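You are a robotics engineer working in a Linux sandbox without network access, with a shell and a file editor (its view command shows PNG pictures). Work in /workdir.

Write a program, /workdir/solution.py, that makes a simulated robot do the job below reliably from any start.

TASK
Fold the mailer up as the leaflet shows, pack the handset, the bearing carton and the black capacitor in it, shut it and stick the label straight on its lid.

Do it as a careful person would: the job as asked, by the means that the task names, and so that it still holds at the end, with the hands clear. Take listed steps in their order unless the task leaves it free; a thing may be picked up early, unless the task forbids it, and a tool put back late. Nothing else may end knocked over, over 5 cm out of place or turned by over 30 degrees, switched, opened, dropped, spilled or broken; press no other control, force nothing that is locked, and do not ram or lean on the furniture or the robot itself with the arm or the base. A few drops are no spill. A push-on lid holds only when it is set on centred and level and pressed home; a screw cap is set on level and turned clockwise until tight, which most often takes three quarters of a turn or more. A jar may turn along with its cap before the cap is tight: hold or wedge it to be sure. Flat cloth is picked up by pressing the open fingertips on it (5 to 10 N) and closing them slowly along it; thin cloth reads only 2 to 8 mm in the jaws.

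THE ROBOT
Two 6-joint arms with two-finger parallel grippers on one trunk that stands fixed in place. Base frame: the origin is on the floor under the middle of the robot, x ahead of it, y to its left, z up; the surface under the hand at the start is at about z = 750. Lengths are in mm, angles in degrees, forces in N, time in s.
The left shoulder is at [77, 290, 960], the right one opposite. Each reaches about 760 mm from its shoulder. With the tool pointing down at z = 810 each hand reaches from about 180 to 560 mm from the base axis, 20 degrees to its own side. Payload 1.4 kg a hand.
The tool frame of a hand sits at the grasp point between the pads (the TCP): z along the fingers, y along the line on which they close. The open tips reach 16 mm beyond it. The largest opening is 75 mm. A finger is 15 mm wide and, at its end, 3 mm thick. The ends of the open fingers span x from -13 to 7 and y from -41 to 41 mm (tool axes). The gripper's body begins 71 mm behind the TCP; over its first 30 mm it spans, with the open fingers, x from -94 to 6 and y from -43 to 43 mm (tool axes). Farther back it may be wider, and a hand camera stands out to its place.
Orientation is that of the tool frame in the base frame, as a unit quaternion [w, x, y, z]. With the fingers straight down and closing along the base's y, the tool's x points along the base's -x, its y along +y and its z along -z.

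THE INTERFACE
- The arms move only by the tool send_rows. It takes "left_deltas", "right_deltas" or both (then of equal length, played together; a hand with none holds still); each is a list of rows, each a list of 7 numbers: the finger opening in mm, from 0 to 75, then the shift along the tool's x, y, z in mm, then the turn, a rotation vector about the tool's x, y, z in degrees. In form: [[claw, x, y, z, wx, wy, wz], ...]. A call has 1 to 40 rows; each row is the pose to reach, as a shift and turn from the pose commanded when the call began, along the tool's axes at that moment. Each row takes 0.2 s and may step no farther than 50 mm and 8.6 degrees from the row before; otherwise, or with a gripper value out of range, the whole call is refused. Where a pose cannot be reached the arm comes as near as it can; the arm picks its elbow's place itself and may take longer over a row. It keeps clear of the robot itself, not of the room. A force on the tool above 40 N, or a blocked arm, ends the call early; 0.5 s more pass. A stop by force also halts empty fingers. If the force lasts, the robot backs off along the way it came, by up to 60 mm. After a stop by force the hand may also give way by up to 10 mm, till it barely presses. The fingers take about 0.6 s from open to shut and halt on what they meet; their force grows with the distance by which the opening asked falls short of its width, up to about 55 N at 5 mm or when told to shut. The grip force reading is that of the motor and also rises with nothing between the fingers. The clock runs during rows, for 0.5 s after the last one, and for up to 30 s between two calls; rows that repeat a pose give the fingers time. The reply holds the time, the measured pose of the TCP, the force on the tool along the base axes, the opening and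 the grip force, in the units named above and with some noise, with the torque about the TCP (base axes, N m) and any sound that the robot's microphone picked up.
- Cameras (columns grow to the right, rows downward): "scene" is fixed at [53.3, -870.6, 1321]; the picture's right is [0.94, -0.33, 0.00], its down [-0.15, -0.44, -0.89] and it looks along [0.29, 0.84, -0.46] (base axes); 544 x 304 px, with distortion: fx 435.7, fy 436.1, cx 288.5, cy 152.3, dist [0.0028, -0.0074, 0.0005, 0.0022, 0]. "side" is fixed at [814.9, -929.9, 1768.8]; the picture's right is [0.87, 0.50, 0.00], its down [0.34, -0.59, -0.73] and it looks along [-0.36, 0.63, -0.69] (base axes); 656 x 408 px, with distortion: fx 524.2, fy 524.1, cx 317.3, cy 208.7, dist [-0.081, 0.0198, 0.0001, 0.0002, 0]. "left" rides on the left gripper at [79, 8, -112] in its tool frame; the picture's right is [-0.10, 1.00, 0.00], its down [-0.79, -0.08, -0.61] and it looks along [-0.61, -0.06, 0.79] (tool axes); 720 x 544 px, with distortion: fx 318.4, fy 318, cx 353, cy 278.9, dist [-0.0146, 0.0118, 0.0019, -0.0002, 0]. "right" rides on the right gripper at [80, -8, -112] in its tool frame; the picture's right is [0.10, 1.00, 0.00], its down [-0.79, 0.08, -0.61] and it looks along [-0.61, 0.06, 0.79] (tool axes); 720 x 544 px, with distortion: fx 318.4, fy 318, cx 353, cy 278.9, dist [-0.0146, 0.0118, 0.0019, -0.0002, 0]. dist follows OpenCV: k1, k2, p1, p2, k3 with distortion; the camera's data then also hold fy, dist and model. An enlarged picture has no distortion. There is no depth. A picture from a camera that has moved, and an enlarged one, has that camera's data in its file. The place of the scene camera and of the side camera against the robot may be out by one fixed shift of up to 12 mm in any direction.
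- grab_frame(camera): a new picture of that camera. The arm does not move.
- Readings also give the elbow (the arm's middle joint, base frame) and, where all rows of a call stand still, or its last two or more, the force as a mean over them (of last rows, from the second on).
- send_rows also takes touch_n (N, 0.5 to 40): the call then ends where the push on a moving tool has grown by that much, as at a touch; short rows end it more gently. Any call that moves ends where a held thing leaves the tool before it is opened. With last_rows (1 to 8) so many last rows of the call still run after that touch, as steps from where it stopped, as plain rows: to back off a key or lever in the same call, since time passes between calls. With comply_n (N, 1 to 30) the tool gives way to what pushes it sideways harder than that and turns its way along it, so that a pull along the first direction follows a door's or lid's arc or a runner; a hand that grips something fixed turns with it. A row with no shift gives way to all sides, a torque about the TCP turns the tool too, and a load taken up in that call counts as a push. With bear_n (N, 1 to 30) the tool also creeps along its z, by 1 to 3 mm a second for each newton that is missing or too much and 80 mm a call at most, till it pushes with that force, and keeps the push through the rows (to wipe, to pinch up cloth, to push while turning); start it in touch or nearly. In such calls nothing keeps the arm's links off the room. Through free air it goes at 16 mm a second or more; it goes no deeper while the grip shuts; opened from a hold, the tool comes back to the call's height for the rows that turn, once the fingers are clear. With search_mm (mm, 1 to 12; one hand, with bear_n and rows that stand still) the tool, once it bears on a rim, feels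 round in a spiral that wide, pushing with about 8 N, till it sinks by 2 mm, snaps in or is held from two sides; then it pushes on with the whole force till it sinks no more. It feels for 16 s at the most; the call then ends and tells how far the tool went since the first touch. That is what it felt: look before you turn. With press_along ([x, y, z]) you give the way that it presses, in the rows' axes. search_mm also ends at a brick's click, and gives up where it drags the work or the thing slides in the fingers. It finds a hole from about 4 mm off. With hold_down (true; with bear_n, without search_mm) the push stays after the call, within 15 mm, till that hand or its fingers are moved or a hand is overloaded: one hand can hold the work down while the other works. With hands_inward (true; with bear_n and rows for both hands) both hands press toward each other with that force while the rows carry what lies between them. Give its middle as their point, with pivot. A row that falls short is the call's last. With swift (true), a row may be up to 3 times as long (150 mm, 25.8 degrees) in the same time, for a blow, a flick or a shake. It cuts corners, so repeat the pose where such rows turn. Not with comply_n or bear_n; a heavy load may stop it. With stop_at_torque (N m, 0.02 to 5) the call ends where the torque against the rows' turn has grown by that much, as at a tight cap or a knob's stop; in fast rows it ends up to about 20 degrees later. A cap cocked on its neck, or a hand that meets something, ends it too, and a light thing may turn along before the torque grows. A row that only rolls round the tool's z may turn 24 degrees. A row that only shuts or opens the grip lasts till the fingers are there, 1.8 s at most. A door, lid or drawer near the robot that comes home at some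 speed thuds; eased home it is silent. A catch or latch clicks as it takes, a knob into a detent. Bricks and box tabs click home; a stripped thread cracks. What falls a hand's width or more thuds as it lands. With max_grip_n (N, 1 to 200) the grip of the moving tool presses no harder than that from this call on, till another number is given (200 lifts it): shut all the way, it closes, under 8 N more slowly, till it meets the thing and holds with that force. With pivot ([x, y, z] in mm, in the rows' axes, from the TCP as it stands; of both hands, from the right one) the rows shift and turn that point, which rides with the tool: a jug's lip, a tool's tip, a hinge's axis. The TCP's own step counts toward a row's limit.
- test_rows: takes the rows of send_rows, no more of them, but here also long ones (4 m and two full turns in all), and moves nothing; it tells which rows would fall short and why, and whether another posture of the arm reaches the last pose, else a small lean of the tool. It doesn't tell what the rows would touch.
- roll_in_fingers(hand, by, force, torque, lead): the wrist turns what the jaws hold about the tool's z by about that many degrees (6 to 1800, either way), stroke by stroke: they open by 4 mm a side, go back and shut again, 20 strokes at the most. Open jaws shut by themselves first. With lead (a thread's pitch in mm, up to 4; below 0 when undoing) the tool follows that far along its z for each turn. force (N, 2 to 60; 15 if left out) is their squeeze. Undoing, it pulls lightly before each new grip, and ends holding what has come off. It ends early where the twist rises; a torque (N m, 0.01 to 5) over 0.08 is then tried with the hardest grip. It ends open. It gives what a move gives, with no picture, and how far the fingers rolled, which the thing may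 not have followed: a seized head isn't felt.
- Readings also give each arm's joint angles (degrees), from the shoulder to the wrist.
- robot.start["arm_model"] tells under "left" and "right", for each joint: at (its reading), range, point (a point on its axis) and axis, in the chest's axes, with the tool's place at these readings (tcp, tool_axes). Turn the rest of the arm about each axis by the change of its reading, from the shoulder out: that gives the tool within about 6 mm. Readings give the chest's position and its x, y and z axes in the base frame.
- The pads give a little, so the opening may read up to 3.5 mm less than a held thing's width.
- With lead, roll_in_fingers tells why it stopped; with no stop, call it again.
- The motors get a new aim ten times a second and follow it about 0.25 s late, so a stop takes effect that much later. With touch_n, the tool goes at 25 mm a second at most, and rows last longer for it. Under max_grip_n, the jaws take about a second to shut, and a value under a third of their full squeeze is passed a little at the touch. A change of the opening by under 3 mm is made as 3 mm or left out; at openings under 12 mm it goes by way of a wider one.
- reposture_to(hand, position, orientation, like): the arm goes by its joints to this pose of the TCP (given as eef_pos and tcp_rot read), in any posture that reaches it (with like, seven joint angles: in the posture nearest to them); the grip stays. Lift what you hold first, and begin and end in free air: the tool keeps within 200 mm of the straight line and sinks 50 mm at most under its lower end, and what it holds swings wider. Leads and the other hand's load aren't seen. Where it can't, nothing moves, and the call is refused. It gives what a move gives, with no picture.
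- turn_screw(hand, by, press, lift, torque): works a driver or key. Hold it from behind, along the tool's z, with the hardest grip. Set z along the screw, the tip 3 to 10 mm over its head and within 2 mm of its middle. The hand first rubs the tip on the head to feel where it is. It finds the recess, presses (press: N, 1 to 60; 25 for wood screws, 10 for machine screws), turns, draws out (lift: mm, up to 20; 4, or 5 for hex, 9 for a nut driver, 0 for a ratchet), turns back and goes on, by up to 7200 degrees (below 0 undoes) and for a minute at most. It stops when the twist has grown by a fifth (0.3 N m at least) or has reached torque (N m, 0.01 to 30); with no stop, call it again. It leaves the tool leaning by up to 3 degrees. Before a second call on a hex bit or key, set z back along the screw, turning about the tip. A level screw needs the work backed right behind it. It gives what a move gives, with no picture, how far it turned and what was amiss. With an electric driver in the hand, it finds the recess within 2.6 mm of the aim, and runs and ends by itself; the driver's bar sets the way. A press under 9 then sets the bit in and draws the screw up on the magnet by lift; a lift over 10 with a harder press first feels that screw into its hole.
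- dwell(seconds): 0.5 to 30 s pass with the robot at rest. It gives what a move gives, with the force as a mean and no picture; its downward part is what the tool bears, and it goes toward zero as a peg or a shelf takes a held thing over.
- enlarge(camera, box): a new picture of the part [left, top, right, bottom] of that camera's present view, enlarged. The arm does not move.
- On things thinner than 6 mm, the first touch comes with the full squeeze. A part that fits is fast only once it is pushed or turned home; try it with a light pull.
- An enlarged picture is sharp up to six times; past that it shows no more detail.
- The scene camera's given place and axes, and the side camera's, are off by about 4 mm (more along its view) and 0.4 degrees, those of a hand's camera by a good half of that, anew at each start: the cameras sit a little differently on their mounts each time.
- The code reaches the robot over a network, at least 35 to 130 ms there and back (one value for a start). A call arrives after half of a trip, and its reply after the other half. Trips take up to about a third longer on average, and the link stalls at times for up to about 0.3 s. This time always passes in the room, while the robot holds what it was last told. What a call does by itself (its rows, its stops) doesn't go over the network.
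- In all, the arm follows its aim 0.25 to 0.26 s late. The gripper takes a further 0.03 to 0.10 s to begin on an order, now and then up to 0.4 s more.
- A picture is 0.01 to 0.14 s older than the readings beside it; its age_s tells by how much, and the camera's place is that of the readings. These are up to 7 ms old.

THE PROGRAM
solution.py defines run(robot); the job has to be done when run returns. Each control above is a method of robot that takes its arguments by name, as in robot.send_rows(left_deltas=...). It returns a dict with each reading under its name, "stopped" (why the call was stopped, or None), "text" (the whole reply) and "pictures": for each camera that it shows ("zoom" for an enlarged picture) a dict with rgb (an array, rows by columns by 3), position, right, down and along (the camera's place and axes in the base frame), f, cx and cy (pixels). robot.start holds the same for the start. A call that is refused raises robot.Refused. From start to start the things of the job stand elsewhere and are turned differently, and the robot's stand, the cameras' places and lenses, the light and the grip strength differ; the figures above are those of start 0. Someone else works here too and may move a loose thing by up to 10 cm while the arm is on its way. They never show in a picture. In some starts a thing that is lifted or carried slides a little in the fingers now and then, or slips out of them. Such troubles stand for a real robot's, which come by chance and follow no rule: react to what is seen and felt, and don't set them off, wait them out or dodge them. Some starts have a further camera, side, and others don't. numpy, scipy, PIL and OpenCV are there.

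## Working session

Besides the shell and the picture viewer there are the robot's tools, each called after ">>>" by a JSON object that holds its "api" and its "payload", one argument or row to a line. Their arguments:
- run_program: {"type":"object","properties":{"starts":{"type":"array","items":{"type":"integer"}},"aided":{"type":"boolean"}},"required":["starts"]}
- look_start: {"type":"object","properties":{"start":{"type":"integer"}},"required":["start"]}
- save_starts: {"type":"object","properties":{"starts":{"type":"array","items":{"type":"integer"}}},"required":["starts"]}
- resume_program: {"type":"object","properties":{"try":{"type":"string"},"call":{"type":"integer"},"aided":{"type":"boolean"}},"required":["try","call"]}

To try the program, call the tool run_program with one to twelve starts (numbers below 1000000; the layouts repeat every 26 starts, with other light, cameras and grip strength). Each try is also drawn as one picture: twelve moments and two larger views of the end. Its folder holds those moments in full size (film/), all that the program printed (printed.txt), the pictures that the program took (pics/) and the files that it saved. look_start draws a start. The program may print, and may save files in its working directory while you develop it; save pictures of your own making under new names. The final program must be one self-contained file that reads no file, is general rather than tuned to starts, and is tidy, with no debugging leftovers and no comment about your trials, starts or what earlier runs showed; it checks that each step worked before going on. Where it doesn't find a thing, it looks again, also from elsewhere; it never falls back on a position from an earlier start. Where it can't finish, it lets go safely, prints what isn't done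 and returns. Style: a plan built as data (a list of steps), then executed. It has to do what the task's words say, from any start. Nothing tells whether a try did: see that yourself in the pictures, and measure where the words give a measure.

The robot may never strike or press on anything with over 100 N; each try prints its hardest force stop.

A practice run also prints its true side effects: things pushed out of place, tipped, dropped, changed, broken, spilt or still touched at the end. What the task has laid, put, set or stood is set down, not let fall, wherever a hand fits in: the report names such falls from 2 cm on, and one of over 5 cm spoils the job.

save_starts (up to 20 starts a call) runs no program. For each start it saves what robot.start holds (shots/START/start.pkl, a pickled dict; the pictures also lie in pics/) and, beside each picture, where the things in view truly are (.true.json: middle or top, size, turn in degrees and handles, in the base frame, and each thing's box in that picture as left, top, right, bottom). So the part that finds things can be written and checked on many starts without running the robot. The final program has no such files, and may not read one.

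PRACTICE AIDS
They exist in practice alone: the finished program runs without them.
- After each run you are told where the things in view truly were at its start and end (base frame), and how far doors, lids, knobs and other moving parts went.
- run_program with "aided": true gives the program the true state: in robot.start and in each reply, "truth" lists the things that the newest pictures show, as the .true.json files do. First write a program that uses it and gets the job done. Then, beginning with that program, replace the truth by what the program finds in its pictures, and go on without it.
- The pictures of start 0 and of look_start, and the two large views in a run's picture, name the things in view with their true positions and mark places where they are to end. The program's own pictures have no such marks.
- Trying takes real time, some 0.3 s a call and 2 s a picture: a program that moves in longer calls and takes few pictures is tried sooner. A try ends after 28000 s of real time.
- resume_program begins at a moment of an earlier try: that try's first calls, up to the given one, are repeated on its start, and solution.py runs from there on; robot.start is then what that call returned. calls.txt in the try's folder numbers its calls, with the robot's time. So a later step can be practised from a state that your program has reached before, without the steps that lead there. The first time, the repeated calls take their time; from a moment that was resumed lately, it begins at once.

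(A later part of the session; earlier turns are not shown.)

>>> {"api": "run_program", "payload": {
  "starts": [10,19,22,11,21,12,28,32,33,29,49,50],
  "aided": true
}}

```text
start 10: the program ran to its end; ended at 1088 s after 1256 calls; force stops 0; side effects: none; picture: runs/082_start10/film.png
truly, at the start (base frame, mm): mailer middle [465.0, -100.0, 763.0], turned -54.0 degrees; handset middle [456.0, 294.0, 770.0], turned -12.0 degrees; mailer inside top [468.0, -98.0, 764.0], turned -54.0 degrees; bearing carton middle [353.0, 157.0, 770.0], turned -61.0 degrees; black capacitor middle [438.0, 197.0, 771.0], turned -100.0 degrees; label middle [477.0, -410.0, 837.0], turned -90.0 degrees; mailer left inner wall middle [357.0, 48.0, 763.0], turned to -0.0 degrees (shut 90.0, open 0.0); mailer left wall top middle [376.0, 21.0, 763.0], turned to -0.0 degrees (shut 90.0, open 0.0); mailer left outer wall middle [396.0, -6.0, 763.0], turned to 0.0 degrees (shut 90.0, open 0.0); label feeder middle [510.0, -410.0, 799.0], turned -90.0 degrees; mailer left back ear middle [470.0, 38.0, 763.0], turned to 0.0 degrees (shut 90.0, open 0.0); mailer left front ear middle [332.0, -63.0, 763.0], turned to -0.0 degrees (shut 90.0, open 0.0); mailer left lid wing middle [546.0, 84.0, 763.0], turned to 0.0 degrees (shut 90.0, open 0.0); mailer right front ear middle [460.0, -238.0, 763.0], turned to -0.0 degrees (shut 90.0, open 0.0); mailer back wall middle [535.0, -49.0, 763.0], turned to -0.0 degrees (shut 90.0, open 0.0); mailer front wall middle [395.0, -151.0, 763.0], turned to 0.0 degrees (shut 90.0, open 0.0)
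truly, at the end (base frame, mm): mailer middle [432.0, -26.0, 763.0], turned -92.0 degrees; handset middle [430.0, -22.0, 772.0], turned -93.0 degrees; mailer inside top [436.0, -26.0, 764.0], turned -92.0 degrees; bearing carton middle [431.0, -71.0, 772.0], turned 4.0 degrees; black capacitor middle [436.0, 20.0, 773.0], turned -9.0 degrees; label middle [429.0, -47.0, 824.0], turned -92.0 degrees; label feeder middle [510.0, -410.0, 799.0], turned -90.0 degrees; mailer right wall top middle [428.0, -110.0, 825.0], turned to 87.9 degrees (shut 90.0, open 0.0); mailer right front ear middle [397.0, -108.0, 793.0], turned to 89.5 degrees (shut 90.0, open 0.0); mailer right outer wall middle [428.0, -112.0, 794.0], turned to 89.6 degrees (shut 90.0, open 0.0); mailer right inner wall middle [428.0, -107.0, 795.0], turned to 91.8 degrees (shut 90.0, open 0.0); mailer right lid wing middle [429.0, -104.0, 800.0], turned to 88.6 degrees (shut 90.0, open 0.0); mailer right back ear middle [459.0, -111.0, 792.0], turned to 89.5 degrees (shut 90.0, open 0.0); mailer left wall top middle [435.0, 58.0, 825.0], turned to 86.7 degrees (shut 90.0, open 0.0); mailer left front ear middle [403.0, 59.0, 793.0], turned to 89.5 degrees (shut 90.0, open 0.0); mailer left outer wall middle [435.0, 60.0, 794.0], turned to 89.6 degrees (shut 90.0, open 0.0)
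truly, parts that move: mailer left inner wall turns from 90 (shut) to 0 (open) degrees: -0 at the start, -0 to 109.2 on the way, 92.6 at the end; mailer left wall top turns from 90 (shut) to 0 (open) degrees: -0 at the start, -0 to 87.9 on the way, 86.7 at the end; mailer left outer wall turns from 90 (shut) to 0 (open) degrees: 0 at the start, -0.6 to 90.4 on the way, 89.6 at the end; mailer left back ear turns from 90 (shut) to 0 (open) degrees: 0 at the start, -14.2 to 147.4 on the way, 89.5 at the end; mailer left front ear turns from 90 (shut) to 0 (open) degrees: -0 at the start, -10.6 to 152.8 on the way, 89.5 at the end; mailer left lid wing turns from 90 (shut) to 0 (open) degrees: 0 at the start, -9.2 to 153 on the way, 89.1 at the end; mailer right front ear turns from 90 (shut) to 0 (open) degrees: -0 at the start, -10.6 to 154.2 on the way, 89.5 at the end; mailer back wall turns from 90 (shut) to 0 (open) degrees: -0 at the start, -1.2 to 134.4 on the way, 90.7 at the end
The mailer is folded, packed, shut and labelled.

start 19: the program ran to its end; ended at 1109 s after 1308 calls; force stops 0; side effects: none; picture: runs/082_start19/film.png
truly, at the start (base frame, mm): mailer middle [437.0, -90.0, 763.0], turned -90.0 degrees; handset middle [433.0, 202.0, 770.0], turned -135.0 degrees; mailer inside top [441.0, -90.0, 764.0], turned -90.0 degrees; bearing carton middle [314.0, 151.0, 770.0], turned -101.0 degrees; black capacitor middle [448.0, 286.0, 771.0], turned -33.0 degrees; label middle [477.0, -410.0, 837.0], turned -90.0 degrees; mailer left front ear middle [352.0, 18.0, 763.0], turned to -0.0 degrees (shut 90.0, open 0.0); mailer left inner wall middle [437.0, 93.0, 763.0], turned to -0.0 degrees (shut 90.0, open 0.0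); mailer left wall top middle [437.0, 60.0, 763.0], turned to -0.0 degrees (shut 90.0, open 0.0); mailer right front ear middle [352.0, -198.0, 763.0], turned to -0.0 degrees (shut 90.0, open 0.0); mailer front wall middle [350.0, -90.0, 763.0], turned to 0.0 degrees (shut 90.0, open 0.0); mailer left outer wall middle [437.0, 27.0, 763.0], turned to 0.0 degrees (shut 90.0, open 0.0); mailer right outer wall middle [437.0, -207.0, 763.0], turned to 0.0 degrees (shut 90.0, open 0.0); mailer right wall top middle [437.0, -240.0, 763.0], turned to -0.0 degrees (shut 90.0, open 0.0); mailer right inner wall middle [437.0, -273.0, 763.0], turned to -0.0 degrees (shut 90.0, open 0.0); mailer left back ear middle [522.0, 18.0, 763.0], turned to 0.0 degrees (shut 90.0, open 0.0)
truly, at the end (base frame, mm): mailer middle [435.0, -30.0, 763.0], turned -90.0 degrees; handset middle [437.0, -29.0, 772.0], turned -90.0 degrees; mailer inside top [439.0, -30.0, 764.0], turned -90.0 degrees; bearing carton middle [436.0, -79.0, 772.0], turned 7.0 degrees; black capacitor middle [437.0, 16.0, 773.0], turned -7.0 degrees; label middle [431.0, -53.0, 824.0], turned -91.0 degrees; label feeder middle [510.0, -410.0, 799.0], turned -90.0 degrees; mailer right wall top middle [435.0, -114.0, 825.0], turned to 87.8 degrees (shut 90.0, open 0.0); mailer right front ear middle [403.0, -114.0, 793.0], turned to 89.5 degrees (shut 90.0, open 0.0); mailer right outer wall middle [435.0, -116.0, 794.0], turned to 89.6 degrees (shut 90.0, open 0.0); mailer right inner wall middle [435.0, -111.0, 795.0], turned to 92.0 degrees (shut 90.0, open 0.0); mailer right lid wing middle [435.0, -108.0, 800.0], turned to 88.6 degrees (shut 90.0, open 0.0); mailer right back ear middle [466.0, -114.0,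 792.0], turned to 89.5 degrees (shut 90.0, open 0.0); mailer left wall top middle [436.0, 53.0, 825.0], turned to 87.7 degrees (shut 90.0, open 0.0); mailer left front ear middle [404.0, 53.0, 793.0], turned to 89.5 degrees (shut 90.0, open 0.0); mailer left outer wall middle [436.0, 56.0, 794.0], turned to 89.6 degrees (shut 90.0, open 0.0)
truly, parts that move: mailer left front ear turns from 90 (shut) to 0 (open) degrees: -0 at the start, -6.6 to 153.1 on the way, 89.5 at the end; mailer left inner wall turns from 90 (shut) to 0 (open) degrees: -0 at the start, -0 to 105.9 on the way, 91.7 at the end; mailer left wall top turns from 90 (shut) to 0 (open) degrees: -0 at the start, -0 to 101.3 on the way, 87.7 at the end; mailer right front ear turns from 90 (shut) to 0 (open) degrees: -0 at the start, -1.6 to 154.6 on the way, 89.5 at the end; mailer front wall turns from 90 (shut) to 0 (open) degrees: 0 at the start, -5.9 to 143.8 on the way, 89.4 at the end; mailer left outer wall turns from 90 (shut) to 0 (open) degrees: 0 at the start, -0.3 to 90.4 on the way, 89.6 at the end; mailer right outer wall turns from 90 (shut) to 0 (open) degrees: 0 at the start, 0 to 90.4 on the way, 89.6 at the end; mailer right wall top turns from 90 (shut) to 0 (open) degrees: -0 at the start, -0 to 100.9 on the way, 87.8 at the end
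Trying to clear the space: stopped in row 2 (left hand): the held thing left the tool; the commanded pose is now the measured one
Trying to pack the bearing carton: the result is not as it should be
Trying to pack the bearing carton: the left hand has no room for its work
The mailer is folded, packed, shut and labelled.

start 22: the program ran to its end; ended at 1067 s after 1272 calls; force stops 0; side effects: none; picture: runs/082_start22/film.png
truly, at the start (base frame, mm): mailer middle [487.0, 10.0, 763.0], turned -90.0 degrees; handset middle [495.0, 398.0, 770.0], turned 19.0 degrees; mailer inside top [491.0, 10.0, 764.0], turned -90.0 degrees; bearing carton middle [465.0, 266.0, 770.0], turned -137.0 degrees; black capacitor middle [544.0, 308.0, 771.0], turned -45.0 degrees; label middle [527.0, -310.0, 837.0], turned -90.0 degrees; label feeder middle [560.0, -310.0, 799.0], turned -90.0 degrees; mailer right inner wall middle [487.0, -173.0, 763.0], turned to -0.0 degrees (shut 90.0, open 0.0); mailer right front ear middle [402.0, -98.0, 763.0], turned to -0.0 degrees (shut 90.0, open 0.0); mailer right wall top middle [487.0, -140.0, 763.0], turned to -0.0 degrees (shut 90.0, open 0.0); mailer right outer wall middle [487.0, -107.0, 763.0], turned to 0.0 degrees (shut 90.0, open 0.0)
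truly, at the end (base frame, mm): mailer middle [448.0, 0.0, 763.0], turned -87.0 degrees; handset middle [445.0, 3.0, 772.0], turned 94.0 degrees; mailer inside top [452.0, 0.0, 764.0], turned -87.0 degrees; bearing carton middle [451.0, -46.0, 772.0], turned -80.0 degrees; black capacitor middle [449.0, 46.0, 773.0], turned -3.0 degrees; label middle [447.0, -25.0, 824.0], turned -88.0 degrees; label feeder middle [561.0, -309.0, 799.0], turned -90.0 degrees; mailer left wall top middle [443.0, 83.0, 825.0], turned to 87.9 degrees (shut 90.0, open 0.0); mailer right wall top middle [453.0, -84.0, 825.0], turned to 88.0 degrees (shut 90.0, open 0.0); mailer right front ear middle [422.0, -86.0, 793.0], turned to 89.5 degrees (shut 90.0, open 0.0); mailer left front ear middle [412.0, 81.0, 793.0], turned to 89.5 degrees (shut 90.0, open 0.0); mailer left outer wall middle [443.0, 85.0, 794.0], turned to 89.6 degrees (shut 90.0, open 0.0); mailer right outer wall middle [453.0, -86.0, 794.0], turned to 89.6 degrees (shut 90.0, open 0.0); mailer left inner wall middle [444.0, 80.0, 795.0], turned to 91.4 degrees (shut 90.0, open 0.0); mailer right inner wall middle [453.0, -81.0, 795.0], turned to 91.6 degrees (shut 90.0, open 0.0); mailer right lid wing middle [453.0, -78.0, 800.0], turned to 88.7 degrees (shut 90.0, open 0.0)
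truly, parts that move: mailer right inner wall turns from 90 (shut) to 0 (open) degrees: -0 at the start, -0 to 102.9 on the way, 91.6 at the end; mailer right front ear turns from 90 (shut) to 0 (open) degrees: -0 at the start, -1.9 to 151.3 on the way, 89.5 at the end; mailer right wall top turns from 90 (shut) to 0 (open) degrees: -0 at the start, -0 to 100.9 on the way, 88 at the end; mailer right outer wall turns from 90 (shut) to 0 (open) degrees: 0 at the start, 0 to 90.4 on the way, 89.6 at the end; mailer right back ear turns from 90 (shut) to 0 (open) degrees: 0 at the start, -3.9 to 154.1 on the way, 89.5 at the end; mailer left inner wall turns from 90 (shut) to 0 (open) degrees: -0 at the start, -0 to 103.5 on the way, 91.4 at the end; mailer left wall top turns from 90 (shut) to 0 (open) degrees: -0 at the start, -0 to 100.8 on the way, 87.9 at the end; mailer left front ear turns from 90 (shut) to 0 (open) degrees: -0 at the start, -6.4 to 154.8 on the way, 89.5 at the end
Trying to shut the lid: the lid does not follow the left hand
The mailer is folded, packed, shut and labelled.

start 11: the program ran to its end; ended at 1141 s after 1223 calls; force stops 0; side effects: none; picture: runs/082_start11/film.png
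truly, at the start (base frame, mm): mailer middle [337.0, 60.0, 763.0], turned -90.0 degrees; handset middle [429.0, 310.0, 770.0], turned -55.0 degrees; mailer inside top [341.0, 60.0, 764.0], turned -90.0 degrees; bearing carton middle [250.0, 394.0, 770.0], turned -24.0 degrees; black capacitor middle [382.0, 426.0, 771.0], turned 103.0 degrees; label middle [377.0, -260.0, 837.0], turned -90.0 degrees; mailer right front ear middle [252.0, -48.0, 763.0], turned to -0.0 degrees (shut 90.0, open 0.0); mailer front wall middle [250.0, 60.0, 763.0], turned to 0.0 degrees (shut 90.0, open 0.0); mailer right outer wall middle [337.0, -57.0, 763.0], turned to 0.0 degrees (shut 90.0, open 0.0); mailer right wall top middle [337.0, -90.0, 763.0], turned to -0.0 degrees (shut 90.0, open 0.0); mailer right inner wall middle [337.0, -123.0, 763.0], turned to -0.0 degrees (shut 90.0, open 0.0); mailer right back ear middle [422.0, -48.0, 763.0], turned to 0.0 degrees (shut 90.0, open 0.0); mailer left inner wall middle [337.0, 243.0, 763.0], turned to -0.0 degrees (shut 90.0, open 0.0); mailer back wall middle [424.0, 60.0, 763.0], turned to -0.0 degrees (shut 90.0, open 0.0); packing board middle [419.0, 60.0, 756.0], turned -90.0 degrees; mailer left wall top middle [337.0, 210.0, 763.0], turned to -0.0 degrees (shut 90.0, open 0.0)
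truly, at the end (base frame, mm): mailer middle [432.0, 1.0, 763.0], turned -89.0 degrees; mailer inside top [436.0, 1.0, 764.0], turned -89.0 degrees; bearing carton middle [429.0, -43.0, 772.0], turned 8.0 degrees; label middle [433.0, -17.0, 824.0], turned -89.0 degrees; label feeder middle [410.0, -260.0, 799.0], turned -90.0 degrees; new armature middle [469.0, -660.0, 828.0], turned -90.0 degrees; wooden armature block middle [469.0, -660.0, 762.0], turned -90.0 degrees; mailer right wall top middle [434.0, -83.0, 825.0], turned to 87.6 degrees (shut 90.0, open 0.0); mailer left wall top middle [430.0, 84.0, 825.0], turned to 88.2 degrees (shut 90.0, open 0.0); mailer right front ear middle [403.0, -84.0, 793.0], turned to 89.5 degrees (shut 90.0, open 0.0); mailer left front ear middle [399.0, 83.0, 793.0], turned to 89.5 degrees (shut 90.0, open 0.0); mailer right outer wall middle [435.0, -85.0, 794.0], turned to 89.6 degrees (shut 90.0, open 0.0); mailer left outer wall middle [430.0, 87.0, 794.0], turned to 89.6 degrees (shut 90.0, open 0.0); mailer right inner wall middle [434.0, -80.0, 795.0], turned to 92.1 degrees (shut 90.0, open 0.0); mailer right lid wing middle [434.0, -77.0, 800.0], turned to 88.7 degrees (shut 90.0, open 0.0); mailer left inner wall middle [430.0, 82.0, 795.0], turned to 91.1 degrees (shut 90.0, open 0.0)
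truly, parts that move: mailer right front ear turns from 90 (shut) to 0 (open) degrees: -0 at the start, -1 to 149.1 on the way, 89.5 at the end; mailer front wall turns from 90 (shut) to 0 (open) degrees: 0 at the start, -4.9 to 143.1 on the way, 89.4 at the end; mailer right outer wall turns from 90 (shut) to 0 (open) degrees: 0 at the start, 0 to 90.4 on the way, 89.6 at the end; mailer right wall top turns from 90 (shut) to 0 (open) degrees: -0 at the start, -0 to 100.8 on the way, 87.6 at the end; mailer right inner wall turns from 90 (shut) to 0 (open) degrees: -0 at the start, -0 to 107.5 on the way, 92.1 at the end; mailer right back ear turns from 90 (shut) to 0 (open) degrees: 0 at the start, -4.9 to 156.1 on the way, 89.5 at the end; mailer left inner wall turns from 90 (shut) to 0 (open) degrees: -0 at the start, -0 to 105.9 on the way, 91.1 at the end; mailer back wall turns from 90 (shut) to 0 (open) degrees: -0 at the start, -0 to 126.4 on the way, 90.8 at the end
The mailer is folded, packed, shut and labelled.

start 21: the program ran to its end; ended at 1033 s after 1196 calls; force stops 0; side effects: none; picture: runs/082_start21/film.png
truly, at the start (base frame, mm): mailer middle [387.0, 10.0, 763.0], turned -90.0 degrees; handset middle [487.0, 332.0, 770.0], turned -6.0 degrees; mailer inside top [391.0, 10.0, 764.0], turned -90.0 degrees; bearing carton middle [299.0, 359.0, 770.0], turned -77.0 degrees; black capacitor middle [472.0, 244.0, 771.0], turned 176.0 degrees; label middle [427.0, -310.0, 837.0], turned -90.0 degrees; mailer front wall middle [300.0, 10.0, 763.0], turned to 0.0 degrees (shut 90.0, open 0.0); mailer right front ear middle [302.0, -98.0, 763.0], turned to -0.0 degrees (shut 90.0, open 0.0); mailer left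 inner wall middle [387.0, 193.0, 763.0], turned to -0.0 degrees (shut 90.0, open 0.0); mailer left wall top middle [387.0, 160.0, 763.0], turned to -0.0 degrees (shut 90.0, open 0.0); mailer left front ear middle [302.0, 118.0, 763.0], turned to -0.0 degrees (shut 90.0, open 0.0); mailer right outer wall middle [387.0, -107.0, 763.0], turned to 0.0 degrees (shut 90.0, open 0.0); mailer left outer wall middle [387.0, 127.0, 763.0], turned to 0.0 degrees (shut 90.0, open 0.0); mailer right wall top middle [387.0, -140.0, 763.0], turned to -0.0 degrees (shut 90.0, open 0.0); mailer right inner wall middle [387.0, -173.0, 763.0], turned to -0.0 degrees (shut 90.0, open 0.0); mailer back wall middle [474.0, 10.0, 763.0], turned to -0.0 degrees (shut 90.0, open 0.0)
truly, at the end (base frame, mm): mailer middle [413.0, -1.0, 763.0], turned -90.0 degrees; handset middle [409.0, 1.0, 772.0], turned -91.0 degrees; mailer inside top [417.0, -1.0, 764.0], turned -90.0 degrees; bearing carton middle [405.0, -47.0, 772.0], turned -174.0 degrees; black capacitor middle [406.0, 44.0, 773.0], turned 173.0 degrees; label middle [412.0, -22.0, 824.0], turned -91.0 degrees; label feeder middle [460.0, -310.0, 799.0], turned -90.0 degrees; mailer right wall top middle [413.0, -85.0, 825.0], turned to 87.8 degrees (shut 90.0, open 0.0); mailer left wall top middle [413.0, 82.0, 825.0], turned to 87.6 degrees (shut 90.0, open 0.0); mailer right front ear middle [381.0, -85.0, 793.0], turned to 89.5 degrees (shut 90.0, open 0.0); mailer left front ear middle [382.0, 82.0, 793.0], turned to 89.5 degrees (shut 90.0, open 0.0); mailer right outer wall middle [413.0, -87.0, 794.0], turned to 89.6 degrees (shut 90.0, open 0.0); mailer left outer wall middle [413.0, 85.0, 794.0], turned to 89.6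 degrees (shut 90.0, open 0.0); mailer right inner wall middle [413.0, -83.0, 795.0], turned to 91.9 degrees (shut 90.0, open 0.0); mailer right lid wing middle [413.0, -79.0, 800.0], turned to 90.2 degrees (shut 90.0, open 0.0); mailer left inner wall middle [413.0, 79.0, 795.0], turned to 91.7 degrees (shut 90.0, open 0.0)
truly, parts that move: mailer front wall turns from 90 (shut) to 0 (open) degrees: 0 at the start, -5.3 to 143.8 on the way, 89.4 at the end; mailer right front ear turns from 90 (shut) to 0 (open) degrees: -0 at the start, -1 to 153.8 on the way, 89.5 at the end; mailer left inner wall turns from 90 (shut) to 0 (open) degrees: -0 at the start, -0 to 106.2 on the way, 91.7 at the end; mailer left wall top turns from 90 (shut) to 0 (open) degrees: -0 at the start, -0 to 103.3 on the way, 87.6 at the end; mailer left front ear turns from 90 (shut) to 0 (open) degrees: -0 at the start, -6.6 to 152.5 on the way, 89.5 at the end; mailer right outer wall turns from 90 (shut) to 0 (open) degrees: 0 at the start, 0 to 90.4 on the way, 89.6 at the end; mailer left outer wall turns from 90 (shut) to 0 (open) degrees: 0 at the start, -0.3 to 90.4 on the way, 89.6 at the end; mailer right wall top turns from 90 (shut) to 0 (open) degrees: -0 at the start, -0 to 100.9 on the way, 87.8 at the end
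The mailer is folded, packed, shut and labelled.

start 12: the program ran to its end; ended at 815 s after 990 calls; force stops 0; side effects: none; picture: runs/082_start12/film.png
truly, at the start (base frame, mm): mailer middle [468.0, -72.0, 763.0], turned -161.0 degrees; handset middle [482.0, 153.0, 770.0], turned 61.0 degrees; mailer inside top [469.0, -76.0, 764.0], turned -161.0 degrees; bearing carton middle [261.0, 174.0, 770.0], turned 91.0 degrees; black capacitor middle [294.0, 61.0, 771.0], turned -172.0 degrees; label middle [427.0, -460.0, 837.0], turned -90.0 degrees; mailer right back ear middle [394.0, -188.0, 763.0], turned to 0.0 degrees (shut 90.0, open 0.0); mailer right inner wall middle [295.0, -133.0, 763.0], turned to -0.0 degrees (shut 90.0, open 0.0); mailer right wall top middle [326.0, -122.0, 763.0], turned to -0.0 degrees (shut 90.0, open 0.0); mailer right outer wall middle [358.0, -111.0, 763.0], turned to 0.0 degrees (shut 90.0, open 0.0); mailer right lid wing middle [431.0, -270.0, 763.0], turned to 0.0 degrees (shut 90.0, open 0.0); packing board middle [469.0, -140.0, 756.0], turned -90.0 degrees; mailer right front ear middle [338.0, -27.0, 763.0], turned to -0.0 degrees (shut 90.0, open 0.0); mailer back wall middle [497.0, -154.0, 763.0], turned to -0.0 degrees (shut 90.0, open 0.0); mailer front wall middle [439.0, 10.0, 763.0], turned to 0.0 degrees (shut 90.0, open 0.0); mailer lid middle [525.0, -235.0, 763.0], turned to -0.0 degrees (shut 90.0, open 0.0)
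truly, at the end (base frame, mm): mailer middle [434.0, -46.0, 763.0], turned -90.0 degrees; handset middle [388.0, 236.0, 770.0], turned 120.0 degrees; mailer inside top [438.0, -46.0, 764.0], turned -90.0 degrees; bearing carton middle [267.0, 173.0, 770.0], turned 91.0 degrees; black capacitor middle [495.0, 237.0, 771.0], turned 90.0 degrees; label middle [427.0, -460.0, 837.0], turned -90.0 degrees; label feeder middle [460.0, -460.0, 799.0], turned -90.0 degrees; mailer right lid wing middle [485.0, -147.0, 881.0], turned to -1.4 degrees (shut 90.0, open 0.0); mailer right wall top middle [434.0, -130.0, 825.0], turned to 87.9 degrees (shut 90.0, open 0.0); mailer left lid wing middle [484.0, 55.0, 881.0], turned to 1.9 degrees (shut 90.0, open 0.0); mailer right front ear middle [403.0, -130.0, 792.0], turned to 89.5 degrees (shut 90.0, open 0.0); mailer right outer wall middle [434.0, -132.0, 794.0], turned to 89.6 degrees (shut 90.0, open 0.0); mailer right inner wall middle [434.0, -127.0, 795.0], turned to 92.4 degrees (shut 90.0, open 0.0); mailer left wall top middle [434.0, 38.0, 825.0], turned to 88.4 degrees (shut 90.0, open 0.0); mailer right back ear middle [466.0, -129.0, 793.0], turned to 89.5 degrees (shut 90.0, open 0.0); mailer left front ear middle [403.0, 38.0, 792.0], turned to 89.5 degrees (shut 90.0, open 0.0)
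truly, parts that move: mailer right back ear turns from 90 (shut) to 0 (open) degrees: 0 at the start, -1.2 to 151.5 on the way, 89.5 at the end; mailer right inner wall turns from 90 (shut) to 0 (open) degrees: -0 at the start, -8.9 to 106.6 on the way, 92.4 at the end; mailer right wall top turns from 90 (shut) to 0 (open) degrees: -0 at the start, -10.9 to 100.5 on the way, 87.9 at the end; mailer right outer wall turns from 90 (shut) to 0 (open) degrees: 0 at the start, 0 to 90.4 on the way, 89.6 at the end; mailer right lid wing turns from 90 (shut) to 0 (open) degrees: 0 at the start, -1.4 to 0.1 on the way, -1.4 at the end; mailer right front ear turns from 90 (shut) to 0 (open) degrees: -0 at the start, -1 to 154.3 on the way, 89.5 at the end; mailer back wall turns from 90 (shut) to 0 (open) degrees: -0 at the start, -1.3 to 134.2 on the way, 89.4 at the end; mailer front wall turns from 90 (shut) to 0 (open) degrees: 0 at the start, -6 to 141.9 on the way, 90.2 at the end
Trying to pack the bearing carton: the left hand finds no way to [407. -62. 869.]
Trying to pack the bearing carton: the left hand finds no way to [407. -62. 869.]
Trying to pack the bearing carton: the left hand finds no way to [407. -62. 869.]
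Not done: pack the bearing carton; pack the black capacitor; pack the handset; fold the tuck and the right wing in; fold the left wing in; shut the li

start 28: the program ran to its end; ended at 1114 s after 1191 calls; force stops 0; side effects: none; picture: runs/082_start28/film.png
truly, at the start (base frame, mm): mailer middle [437.0, 60.0, 763.0], turned -90.0 degrees; handset middle [535.0, 362.0, 770.0], turned 74.0 degrees; mailer inside top [441.0, 60.0, 764.0], turned -90.0 degrees; bearing carton middle [411.0, 329.0, 770.0], turned -4.0 degrees; black capacitor middle [346.0, 245.0, 771.0], turned -116.0 degrees; label middle [477.0, -260.0, 837.0], turned -90.0 degrees; mailer left front ear middle [352.0, 168.0, 763.0], turned to -0.0 degrees (shut 90.0, open 0.0); mailer right front ear middle [352.0, -48.0, 763.0], turned to -0.0 degrees (shut 90.0, open 0.0); mailer left wall top middle [437.0, 210.0, 763.0], turned to -0.0 degrees (shut 90.0, open 0.0); mailer left inner wall middle [437.0, 243.0, 763.0], turned to -0.0 degrees (shut 90.0, open 0.0); mailer left outer wall middle [437.0, 177.0, 763.0], turned to 0.0 degrees (shut 90.0, open 0.0); mailer front wall middle [350.0, 60.0, 763.0], turned to 0.0 degrees (shut 90.0, open 0.0); mailer right outer wall middle [437.0, -57.0, 763.0], turned to 0.0 degrees (shut 90.0, open 0.0); mailer right wall top middle [437.0, -90.0, 763.0], turned to -0.0 degrees (shut 90.0, open 0.0); mailer right inner wall middle [437.0, -123.0, 763.0], turned to -0.0 degrees (shut 90.0, open 0.0); mailer left back ear middle [522.0, 168.0, 763.0], turned to 0.0 degrees (shut 90.0, open 0.0)
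truly, at the end (base frame, mm): mailer middle [423.0, -2.0, 763.0], turned -90.0 degrees; handset middle [419.0, 3.0, 772.0], turned 91.0 degrees; mailer inside top [427.0, -2.0, 764.0], turned -90.0 degrees; bearing carton middle [421.0, -46.0, 772.0], turned 6.0 degrees; black capacitor middle [418.0, 46.0, 773.0], turned -7.0 degrees; label middle [421.0, -21.0, 824.0], turned -90.0 degrees; label feeder middle [510.0, -260.0, 799.0], turned -90.0 degrees; mailer right wall top middle [423.0, -85.0, 825.0], turned to 88.4 degrees (shut 90.0, open 0.0); mailer left wall top middle [422.0, 82.0, 825.0], turned to 87.7 degrees (shut 90.0, open 0.0); mailer right front ear middle [391.0, -85.0, 793.0], turned to 89.5 degrees (shut 90.0, open 0.0); mailer left front ear middle [391.0, 82.0, 793.0], turned to 89.5 degrees (shut 90.0, open 0.0); mailer right outer wall middle [423.0, -88.0, 794.0], turned to 89.6 degrees (shut 90.0, open 0.0); mailer left outer wall middle [422.0, 85.0, 794.0], turned to 89.6 degrees (shut 90.0, open 0.0); mailer right inner wall middle [423.0, -83.0, 795.0], turned to 91.3 degrees (shut 90.0, open 0.0); mailer right lid wing middle [422.0, -80.0, 800.0], turned to 88.7 degrees (shut 90.0, open 0.0); mailer left inner wall middle [422.0, 79.0, 795.0], turned to 91.7 degrees (shut 90.0, open 0.0)
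truly, parts that move: mailer left front ear turns from 90 (shut) to 0 (open) degrees: -0 at the start, -6.6 to 154.6 on the way, 89.5 at the end; mailer right front ear turns from 90 (shut) to 0 (open) degrees: -0 at the start, -0.9 to 150.8 on the way, 89.5 at the end; mailer left wall top turns from 90 (shut) to 0 (open) degrees: -0 at the start, -0 to 102.7 on the way, 87.7 at the end; mailer left inner wall turns from 90 (shut) to 0 (open) degrees: -0 at the start, -0 to 103.7 on the way, 91.7 at the end; mailer left outer wall turns from 90 (shut) to 0 (open) degrees: 0 at the start, -0.3 to 90.4 on the way, 89.6 at the end; mailer front wall turns from 90 (shut) to 0 (open) degrees: 0 at the start, -6.3 to 143.8 on the way, 89.2 at the end; mailer right outer wall turns from 90 (shut) to 0 (open) degrees: 0 at the start, 0 to 90.4 on the way, 89.6 at the end; mailer right wall top turns from 90 (shut) to 0 (open) degrees: -0 at the start, -0 to 102.7 on the way, 88.4 at the end
The mailer is folded, packed, shut and labelled.

start 32: the program ran to its end; ended at 1148 s after 1269 calls; force stops 0; side effects: none; picture: runs/082_start32/film.png
truly, at the start (base frame, mm): mailer middle [387.0, 60.0, 763.0], turned -90.0 degrees; handset middle [479.0, 408.0, 770.0], turned -83.0 degrees; mailer inside top [391.0, 60.0, 764.0], turned -90.0 degrees; bearing carton middle [259.0, 366.0, 770.0], turned -27.0 degrees; black capacitor middle [326.0, 442.0, 771.0], turned 17.0 degrees; label middle [427.0, -260.0, 837.0], turned -90.0 degrees; mailer left inner wall middle [387.0, 243.0, 763.0], turned to -0.0 degrees (shut 90.0, open 0.0); mailer left wall top middle [387.0, 210.0, 763.0], turned to -0.0 degrees (shut 90.0, open 0.0); mailer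 left front ear middle [302.0, 168.0, 763.0], turned to -0.0 degrees (shut 90.0, open 0.0); label feeder middle [460.0, -260.0, 799.0], turned -90.0 degrees; mailer left outer wall middle [387.0, 177.0, 763.0], turned to 0.0 degrees (shut 90.0, open 0.0); mailer left back ear middle [472.0, 168.0, 763.0], turned to 0.0 degrees (shut 90.0, open 0.0); mailer front wall middle [300.0, 60.0, 763.0], turned to 0.0 degrees (shut 90.0, open 0.0); mailer right inner wall middle [387.0, -123.0, 763.0], turned to -0.0 degrees (shut 90.0, open 0.0); mailer left lid wing middle [561.0, 161.0, 763.0], turned to 0.0 degrees (shut 90.0, open 0.0); mailer right wall top middle [387.0, -90.0, 763.0], turned to -0.0 degrees (shut 90.0, open 0.0)
truly, at the end (base frame, mm): mailer middle [393.0, 4.0, 763.0], turned -114.0 degrees; handset middle [389.0, 10.0, 772.0], turned -114.0 degrees; bearing carton middle [373.0, -37.0, 772.0], turned -18.0 degrees; black capacitor middle [413.0, 49.0, 773.0], turned -30.0 degrees; label middle [382.0, -13.0, 824.0], turned -115.0 degrees; label feeder middle [460.0, -260.0, 799.0], turned -90.0 degrees; mailer right wall top middle [358.0, -72.0, 825.0], turned to 87.6 degrees (shut 90.0, open 0.0); new armature middle [519.0, -660.0, 828.0], turned -90.0 degrees; mailer right outer wall middle [357.0, -74.0, 794.0], turned to 89.6 degrees (shut 90.0, open 0.0); mailer right inner wall middle [360.0, -70.0, 795.0], turned to 92.0 degrees (shut 90.0, open 0.0); mailer right lid wing middle [361.0, -67.0, 800.0], turned to 88.8 degrees (shut 90.0, open 0.0); mailer left front ear middle [398.0, 94.0, 793.0], turned to 89.5 degrees (shut 90.0, open 0.0); mailer left wall top middle [427.0, 81.0, 825.0], turned to 88.0 degrees (shut 90.0, open 0.0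); mailer right front ear middle [330.0, -59.0, 793.0], turned to 89.5 degrees (shut 90.0, open 0.0); wooden armature block middle [519.0, -660.0, 762.0], turned -90.0 degrees; mailer left outer wall middle [428.0, 83.0, 794.0], turned to 89.6 degrees (shut 90.0, open 0.0)
truly, parts that move: mailer left inner wall turns from 90 (shut) to 0 (open) degrees: -0 at the start, -0 to 107.3 on the way, 91.4 at the end; mailer left wall top turns from 90 (shut) to 0 (open) degrees: -0 at the start, -0 to 95.1 on the way, 88 at the end; mailer left front ear turns from 90 (shut) to 0 (open) degrees: -0 at the start, -6.4 to 155.8 on the way, 89.5 at the end; mailer left outer wall turns from 90 (shut) to 0 (open) degrees: 0 at the start, -0.3 to 90.4 on the way, 89.6 at the end; mailer left back ear turns from 90 (shut) to 0 (open) degrees: 0 at the start, -14.8 to 142.2 on the way, 89.5 at the end; mailer front wall turns from 90 (shut) to 0 (open) degrees: 0 at the start, -6 to 143.4 on the way, 89.4 at the end; mailer right inner wall turns from 90 (shut) to 0 (open) degrees: -0 at the start, -0 to 108 on the way, 92 at the end; mailer left lid wing turns from 90 (shut) to 0 (open) degrees: 0 at the start, -4.3 to 157.4 on the way, 91.4 at the end
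Trying to fold the tuck and the right wing in: the right hand is held up by something
The mailer is folded, packed, shut and labelled.

start 33: the program ran to its end; ended at 1185 s after 1316 calls; force stops 0; side effects: none; picture: runs/082_start33/film.png
truly, at the start (base frame, mm): mailer middle [324.0, -119.0, 763.0], turned -74.0 degrees; handset middle [429.0, 160.0, 770.0], turned -55.0 degrees; mailer inside top [328.0, -118.0, 764.0], turned -74.0 degrees; bearing carton middle [404.0, 250.0, 770.0], turned -71.0 degrees; black capacitor middle [237.0, 289.0, 771.0], turned 93.0 degrees; label middle [377.0, -410.0, 837.0], turned -90.0 degrees; mailer left inner wall middle [274.0, 57.0, 763.0], turned to -0.0 degrees (shut 90.0, open 0.0); mailer front wall middle [241.0, -143.0, 763.0], turned to 0.0 degrees (shut 90.0, open 0.0); mailer right front ear middle [272.0, -247.0, 763.0], turned to -0.0 degrees (shut 90.0, open 0.0); mailer left wall top middle [283.0, 25.0, 763.0], turned to -0.0 degrees (shut 90.0, open 0.0); mailer right outer wall middle [356.0, -231.0, 763.0], turned to 0.0 degrees (shut 90.0, open 0.0); mailer right wall top middle [365.0, -263.0, 763.0], turned to -0.0 degrees (shut 90.0, open 0.0); mailer left outer wall middle [292.0, -7.0, 763.0], turned to 0.0 degrees (shut 90.0, open 0.0); mailer left back ear middle [376.0, 9.0, 763.0], turned to 0.0 degrees (shut 90.0, open 0.0); mailer back wall middle [408.0, -95.0, 763.0], turned to -0.0 degrees (shut 90.0, open 0.0); mailer right back ear middle [436.0, -199.0, 763.0], turned to 0.0 degrees (shut 90.0, open 0.0)
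truly, at the end (base frame, mm): mailer middle [446.0, -33.0, 763.0], turned -90.0 degrees; handset middle [446.0, -28.0, 772.0], turned -90.0 degrees; mailer inside top [450.0, -33.0, 764.0], turned -90.0 degrees; bearing carton middle [447.0, -77.0, 772.0], turned 7.0 degrees; black capacitor middle [452.0, 14.0, 773.0], turned -7.0 degrees; label middle [443.0, -57.0, 824.0], turned -90.0 degrees; label feeder middle [410.0, -410.0, 799.0], turned -90.0 degrees; mailer right wall top middle [446.0, -116.0, 825.0], turned to 88.0 degrees (shut 90.0, open 0.0); mailer right front ear middle [414.0, -116.0, 793.0], turned to 89.5 degrees (shut 90.0, open 0.0); mailer right outer wall middle [446.0, -119.0, 794.0], turned to 89.6 degrees (shut 90.0, open 0.0); mailer right inner wall middle [446.0, -114.0, 795.0], turned to 91.6 degrees (shut 90.0, open 0.0); mailer right lid wing middle [446.0, -111.0, 800.0], turned to 88.7 degrees (shut 90.0, open 0.0); mailer right back ear middle [477.0, -116.0, 792.0], turned to 89.5 degrees (shut 90.0, open 0.0); mailer left wall top middle [445.0, 51.0, 825.0], turned to 87.9 degrees (shut 90.0, open 0.0); mailer left front ear middle [414.0, 51.0, 793.0], turned to 89.5 degrees (shut 90.0, open 0.0); mailer left outer wall middle [445.0, 53.0, 794.0], turned to 89.6 degrees (shut 90.0, open 0.0)
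truly, parts that move: mailer left inner wall turns from 90 (shut) to 0 (open) degrees: -0 at the start, -0 to 102.9 on the way, 91.4 at the end; mailer front wall turns from 90 (shut) to 0 (open) degrees: 0 at the start, -6.2 to 144 on the way, 89.4 at the end; mailer right front ear turns from 90 (shut) to 0 (open) degrees: -0 at the start, -1 to 151.6 on the way, 89.5 at the end; mailer left wall top turns from 90 (shut) to 0 (open) degrees: -0 at the start, -0 to 102.5 on the way, 87.9 at the end; mailer right outer wall turns from 90 (shut) to 0 (open) degrees: 0 at the start, 0 to 90.4 on the way, 89.6 at the end; mailer right wall top turns from 90 (shut) to 0 (open) degrees: -0 at the start, -0 to 100.6 on the way, 88 at the end; mailer left outer wall turns from 90 (shut) to 0 (open) degrees: 0 at the start, -0.2 to 90.4 on the way, 89.6 at the end; mailer left back ear turns from 90 (shut) to 0 (open) degrees: 0 at the start, -12 to 153 on the way, 89.5 at the end
Trying to pack the handset: the left hand finds no way to [369. -48. 881.]
The mailer is folded, packed, shut and labelled.

start 29: the program ran to its end; ended at 1154 s after 1347 calls; force stops 0; side effects: none; picture: runs/082_start29/film.png
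truly, at the start (base frame, mm): mailer middle [337.0, -40.0, 763.0], turned -90.0 degrees; handset middle [355.0, 317.0, 770.0], turned -95.0 degrees; mailer inside top [341.0, -40.0, 764.0], turned -90.0 degrees; bearing carton middle [239.0, 178.0, 770.0], turned 86.0 degrees; black capacitor middle [239.0, 320.0, 771.0], turned -56.0 degrees; label middle [377.0, -360.0, 837.0], turned -90.0 degrees; mailer front wall middle [250.0, -40.0, 763.0], turned to 0.0 degrees (shut 90.0, open 0.0); mailer right front ear middle [252.0, -148.0, 763.0], turned to -0.0 degrees (shut 90.0, open 0.0); mailer left front ear middle [252.0, 68.0, 763.0], turned to -0.0 degrees (shut 90.0, open 0.0); mailer right outer wall middle [337.0, -157.0, 763.0], turned to 0.0 degrees (shut 90.0, open 0.0); mailer left inner wall middle [337.0, 143.0, 763.0], turned to -0.0 degrees (shut 90.0, open 0.0); mailer left wall top middle [337.0, 110.0, 763.0], turned to -0.0 degrees (shut 90.0, open 0.0); mailer left outer wall middle [337.0, 77.0, 763.0], turned to 0.0 degrees (shut 90.0, open 0.0); mailer back wall middle [424.0, -40.0, 763.0], turned to -0.0 degrees (shut 90.0, open 0.0); mailer right wall top middle [337.0, -190.0, 763.0], turned to -0.0 degrees (shut 90.0, open 0.0); packing board middle [419.0, -40.0, 756.0], turned -90.0 degrees
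truly, at the end (base frame, mm): mailer middle [438.0, 25.0, 763.0], turned -88.0 degrees; handset middle [438.0, 29.0, 772.0], turned -88.0 degrees; mailer inside top [442.0, 25.0, 764.0], turned -88.0 degrees; bearing carton middle [437.0, -20.0, 772.0], turned -171.0 degrees; black capacitor middle [427.0, 73.0, 773.0], turned 176.0 degrees; label middle [434.0, 6.0, 824.0], turned -88.0 degrees; label feeder middle [410.0, -360.0, 799.0], turned -90.0 degrees; mailer left wall top middle [435.0, 108.0, 825.0], turned to 87.7 degrees (shut 90.0, open 0.0); mailer left front ear middle [403.0, 107.0, 793.0], turned to 89.5 degrees (shut 90.0, open 0.0); mailer left outer wall middle [435.0, 111.0, 794.0], turned to 89.6 degrees (shut 90.0, open 0.0); mailer left inner wall middle [435.0, 106.0, 795.0], turned to 91.7 degrees (shut 90.0, open 0.0); mailer left lid wing middle [435.0, 101.0, 800.0], turned to 91.8 degrees (shut 90.0, open 0.0); mailer left back ear middle [466.0, 109.0, 792.0], turned to 89.5 degrees (shut 90.0, open 0.0); mailer right wall top middle [440.0, -59.0, 825.0], turned to 88.0 degrees (shut 90.0, open 0.0); mailer right front ear middle [409.0, -60.0, 793.0], turned to 89.5 degrees (shut 90.0, open 0.0); mailer right outer wall middle [440.0, -61.0, 794.0], turned to 89.6 degrees (shut 90.0, open 0.0)
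truly, parts that move: mailer front wall turns from 90 (shut) to 0 (open) degrees: 0 at the start, -5.7 to 143.5 on the way, 89.4 at the end; mailer right front ear turns from 90 (shut) to 0 (open) degrees: -0 at the start, -1.6 to 154.1 on the way, 89.5 at the end; mailer left front ear turns from 90 (shut) to 0 (open) degrees: -0 at the start, -6.4 to 152.6 on the way, 89.5 at the end; mailer right outer wall turns from 90 (shut) to 0 (open) degrees: 0 at the start, 0 to 90.4 on the way, 89.6 at the end; mailer left inner wall turns from 90 (shut) to 0 (open) degrees: -0 at the start, -0 to 105.9 on the way, 91.7 at the end; mailer left wall top turns from 90 (shut) to 0 (open) degrees: -0 at the start, -0 to 102.6 on the way, 87.7 at the end; mailer left outer wall turns from 90 (shut) to 0 (open) degrees: 0 at the start, -0.2 to 90.4 on the way, 89.6 at the end; mailer back wall turns from 90 (shut) to 0 (open) degrees: -0 at the start, -0 to 133.1 on the way, 90.7 at the end
Trying to pack the black capacitor: stopped in row 9 (left hand): the held thing left the tool; the commanded pose is now the measured one
Trying to pack the handset: the mailer is not where it should be
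The mailer is folded, packed, shut and labelled.

start 49: the program ran to its end; ended at 1159 s after 1250 calls; force stops 0; side effects: none; picture: runs/082_start49/film.png
truly, at the start (base frame, mm): mailer middle [460.0, -66.0, 763.0], turned -25.0 degrees; handset middle [388.0, 289.0, 770.0], turned 39.0 degrees; mailer inside top [462.0, -62.0, 764.0], turned -25.0 degrees; bearing carton middle [275.0, 390.0, 770.0], turned -13.0 degrees; black capacitor middle [477.0, 346.0, 771.0], turned 121.0 degrees; label middle [427.0, -310.0, 837.0], turned -90.0 degrees; label feeder middle [460.0, -310.0, 799.0], turned -90.0 degrees; mailer left back ear middle [398.0, 57.0, 763.0], turned to 0.0 degrees (shut 90.0, open 0.0); mailer left inner wall middle [294.0, 11.0, 763.0], turned to -0.0 degrees (shut 90.0, open 0.0); mailer left lid wing middle [442.0, 135.0, 763.0], turned to 0.0 degrees (shut 90.0, open 0.0); mailer left wall top middle [324.0, -2.0, 763.0], turned to -0.0 degrees (shut 90.0, open 0.0); mailer left outer wall middle [354.0, -16.0, 763.0], turned to 0.0 degrees (shut 90.0, open 0.0); packing board middle [469.0, 10.0, 756.0], turned -90.0 degrees; mailer lid middle [533.0, 91.0, 763.0], turned to -0.0 degrees (shut 90.0, open 0.0); mailer back wall middle [497.0, 13.0, 763.0], turned to -0.0 degrees (shut 90.0, open 0.0); mailer left front ear middle [326.0, -98.0, 763.0], turned to -0.0 degrees (shut 90.0, open 0.0)
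truly, at the end (base frame, mm): mailer middle [430.0, 1.0, 763.0], turned -89.0 degrees; handset middle [433.0, 3.0, 772.0], turned 89.0 degrees; mailer inside top [434.0, 1.0, 764.0], turned -89.0 degrees; bearing carton middle [427.0, -44.0, 772.0], turned -84.0 degrees; black capacitor middle [428.0, 47.0, 773.0], turned 173.0 degrees; label middle [425.0, -19.0, 824.0], turned -89.0 degrees; label feeder middle [460.0, -310.0, 799.0], turned -90.0 degrees; mailer left wall top middle [429.0, 85.0, 825.0], turned to 87.9 degrees (shut 90.0, open 0.0); mailer right wall top middle [431.0, -83.0, 825.0], turned to 87.6 degrees (shut 90.0, open 0.0); mailer left front ear middle [397.0, 84.0, 793.0], turned to 89.5 degrees (shut 90.0, open 0.0); mailer left outer wall middle [429.0, 87.0, 794.0], turned to 89.6 degrees (shut 90.0, open 0.0); mailer right front ear middle [399.0, -83.0, 793.0], turned to 89.5 degrees (shut 90.0, open 0.0); mailer left inner wall middle [429.0, 82.0, 795.0], turned to 91.5 degrees (shut 90.0, open 0.0); mailer right outer wall middle [431.0, -85.0, 794.0], turned to 89.6 degrees (shut 90.0, open 0.0); mailer left lid wing middle [429.0, 77.0, 800.0], turned to 92.7 degrees (shut 90.0, open 0.0); mailer right inner wall middle [431.0, -80.0, 795.0], turned to 92.0 degrees (shut 90.0, open 0.0)
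truly, parts that move: mailer left back ear turns from 90 (shut) to 0 (open) degrees: 0 at the start, -16.9 to 156.2 on the way, 89.5 at the end; mailer left inner wall turns from 90 (shut) to 0 (open) degrees: -0 at the start, -0 to 107.7 on the way, 91.5 at the end; mailer left lid wing turns from 90 (shut) to 0 (open) degrees: 0 at the start, -9.1 to 158.4 on the way, 92.7 at the end; mailer left wall top turns from 90 (shut) to 0 (open) degrees: -0 at the start, -0 to 100.7 on the way, 87.9 at the end; mailer left outer wall turns from 90 (shut) to 0 (open) degrees: 0 at the start, -0.4 to 90.4 on the way, 89.6 at the end; mailer lid turns from 90 (shut) to 0 (open) degrees: -0 at the start, -3.3 to 91.5 on the way, 91.3 at the end; mailer back wall turns from 90 (shut) to 0 (open) degrees: -0 at the start, -1 to 129.3 on the way, 90.9 at the end; mailer left front ear turns from 90 (shut) to 0 (open) degrees: -0 at the start, -7.2 to 153.8 on the way, 89.5 at the end
The mailer is folded, packed, shut and labelled.

start 50: the program ran to its end; ended at 1066 s after 1229 calls; force stops 0; side effects: none; picture: runs/082_start50/film.png
truly, at the start (base frame, mm): mailer middle [487.0, 10.0, 763.0], turned -90.0 degrees; handset middle [548.0, 301.0, 770.0], turned 175.0 degrees; mailer inside top [491.0, 10.0, 764.0], turned -90.0 degrees; bearing carton middle [364.0, 267.0, 770.0], turned 134.0 degrees; black capacitor middle [411.0, 388.0, 771.0], turned -117.0 degrees; label middle [527.0, -310.0, 837.0], turned -90.0 degrees; mailer right front ear middle [402.0, -98.0, 763.0], turned to -0.0 degrees (shut 90.0, open 0.0); mailer front wall middle [400.0, 10.0, 763.0], turned to 0.0 degrees (shut 90.0, open 0.0); mailer left front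 ear middle [402.0, 118.0, 763.0], turned to -0.0 degrees (shut 90.0, open 0.0); mailer right outer wall middle [487.0, -107.0, 763.0], turned to 0.0 degrees (shut 90.0, open 0.0); mailer right wall top middle [487.0, -140.0, 763.0], turned to -0.0 degrees (shut 90.0, open 0.0); mailer left inner wall middle [487.0, 193.0, 763.0], turned to -0.0 degrees (shut 90.0, open 0.0); mailer right inner wall middle [487.0, -173.0, 763.0], turned to -0.0 degrees (shut 90.0, open 0.0); mailer left wall top middle [487.0, 160.0, 763.0], turned to -0.0 degrees (shut 90.0, open 0.0); mailer left outer wall middle [487.0, 127.0, 763.0], turned to 0.0 degrees (shut 90.0, open 0.0); mailer right back ear middle [572.0, -98.0, 763.0], turned to 0.0 degrees (shut 90.0, open 0.0)
truly, at the end (base frame, mm): mailer middle [426.0, -1.0, 763.0], turned -89.0 degrees; handset middle [428.0, 4.0, 772.0], turned 91.0 degrees; mailer inside top [430.0, -1.0, 764.0], turned -89.0 degrees; label middle [419.0, -21.0, 825.0], turned -89.0 degrees; label feeder middle [560.0, -310.0, 799.0], turned -90.0 degrees; mailer right wall top middle [427.0, -85.0, 825.0], turned to 88.3 degrees (shut 90.0, open 0.0); mailer left wall top middle [424.0, 83.0, 825.0], turned to 88.6 degrees (shut 90.0, open 0.0); mailer right front ear middle [395.0, -85.0, 793.0], turned to 89.5 degrees (shut 90.0, open 0.0); mailer left front ear middle [393.0, 82.0, 793.0], turned to 89.5 degrees (shut 90.0, open 0.0); mailer right outer wall middle [427.0, -87.0, 794.0], turned to 89.6 degrees (shut 90.0, open 0.0); mailer left outer wall middle [424.0, 85.0, 794.0], turned to 89.6 degrees (shut 90.0, open 0.0); mailer right inner wall middle [427.0, -82.0, 795.0], turned to 91.4 degrees (shut 90.0, open 0.0); mailer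 right lid wing middle [426.0, -79.0, 800.0], turned to 88.7 degrees (shut 90.0, open 0.0); mailer left inner wall middle [424.0, 80.0, 795.0], turned to 90.7 degrees (shut 90.0, open 0.0); mailer left lid wing middle [424.0, 76.0, 800.0], turned to 91.4 degrees (shut 90.0, open 0.0); mailer right back ear middle [457.0, -84.0, 792.0], turned to 89.5 degrees (shut 90.0, open 0.0)
truly, parts that move: mailer right front ear turns from 90 (shut) to 0 (open) degrees: -0 at the start, -1.4 to 151.4 on the way, 89.5 at the end; mailer front wall turns from 90 (shut) to 0 (open) degrees: 0 at the start, -8.9 to 142.5 on the way, 89.3 at the end; mailer left front ear turns from 90 (shut) to 0 (open) degrees: -0 at the start, -5.5 to 151.7 on the way, 89.5 at the end; mailer right outer wall turns from 90 (shut) to 0 (open) degrees: 0 at the start, 0 to 90.4 on the way, 89.6 at the end; mailer right wall top turns from 90 (shut) to 0 (open) degrees: -0 at the start, -0 to 103 on the way, 88.3 at the end; mailer left inner wall turns from 90 (shut) to 0 (open) degrees: -0 at the start, -0 to 101.3 on the way, 90.7 at the end; mailer right inner wall turns from 90 (shut) to 0 (open) degrees: -0 at the start, -0 to 102.2 on the way, 91.4 at the end; mailer left wall top turns from 90 (shut) to 0 (open) degrees: -0 at the start, -0 to 100.5 on the way, 88.6 at the end
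Trying to pack the handset: stopped in row 4 (left hand): the held thing left the tool; the commanded pose is now the measured one
The mailer is folded, packed, shut and labelled.
```

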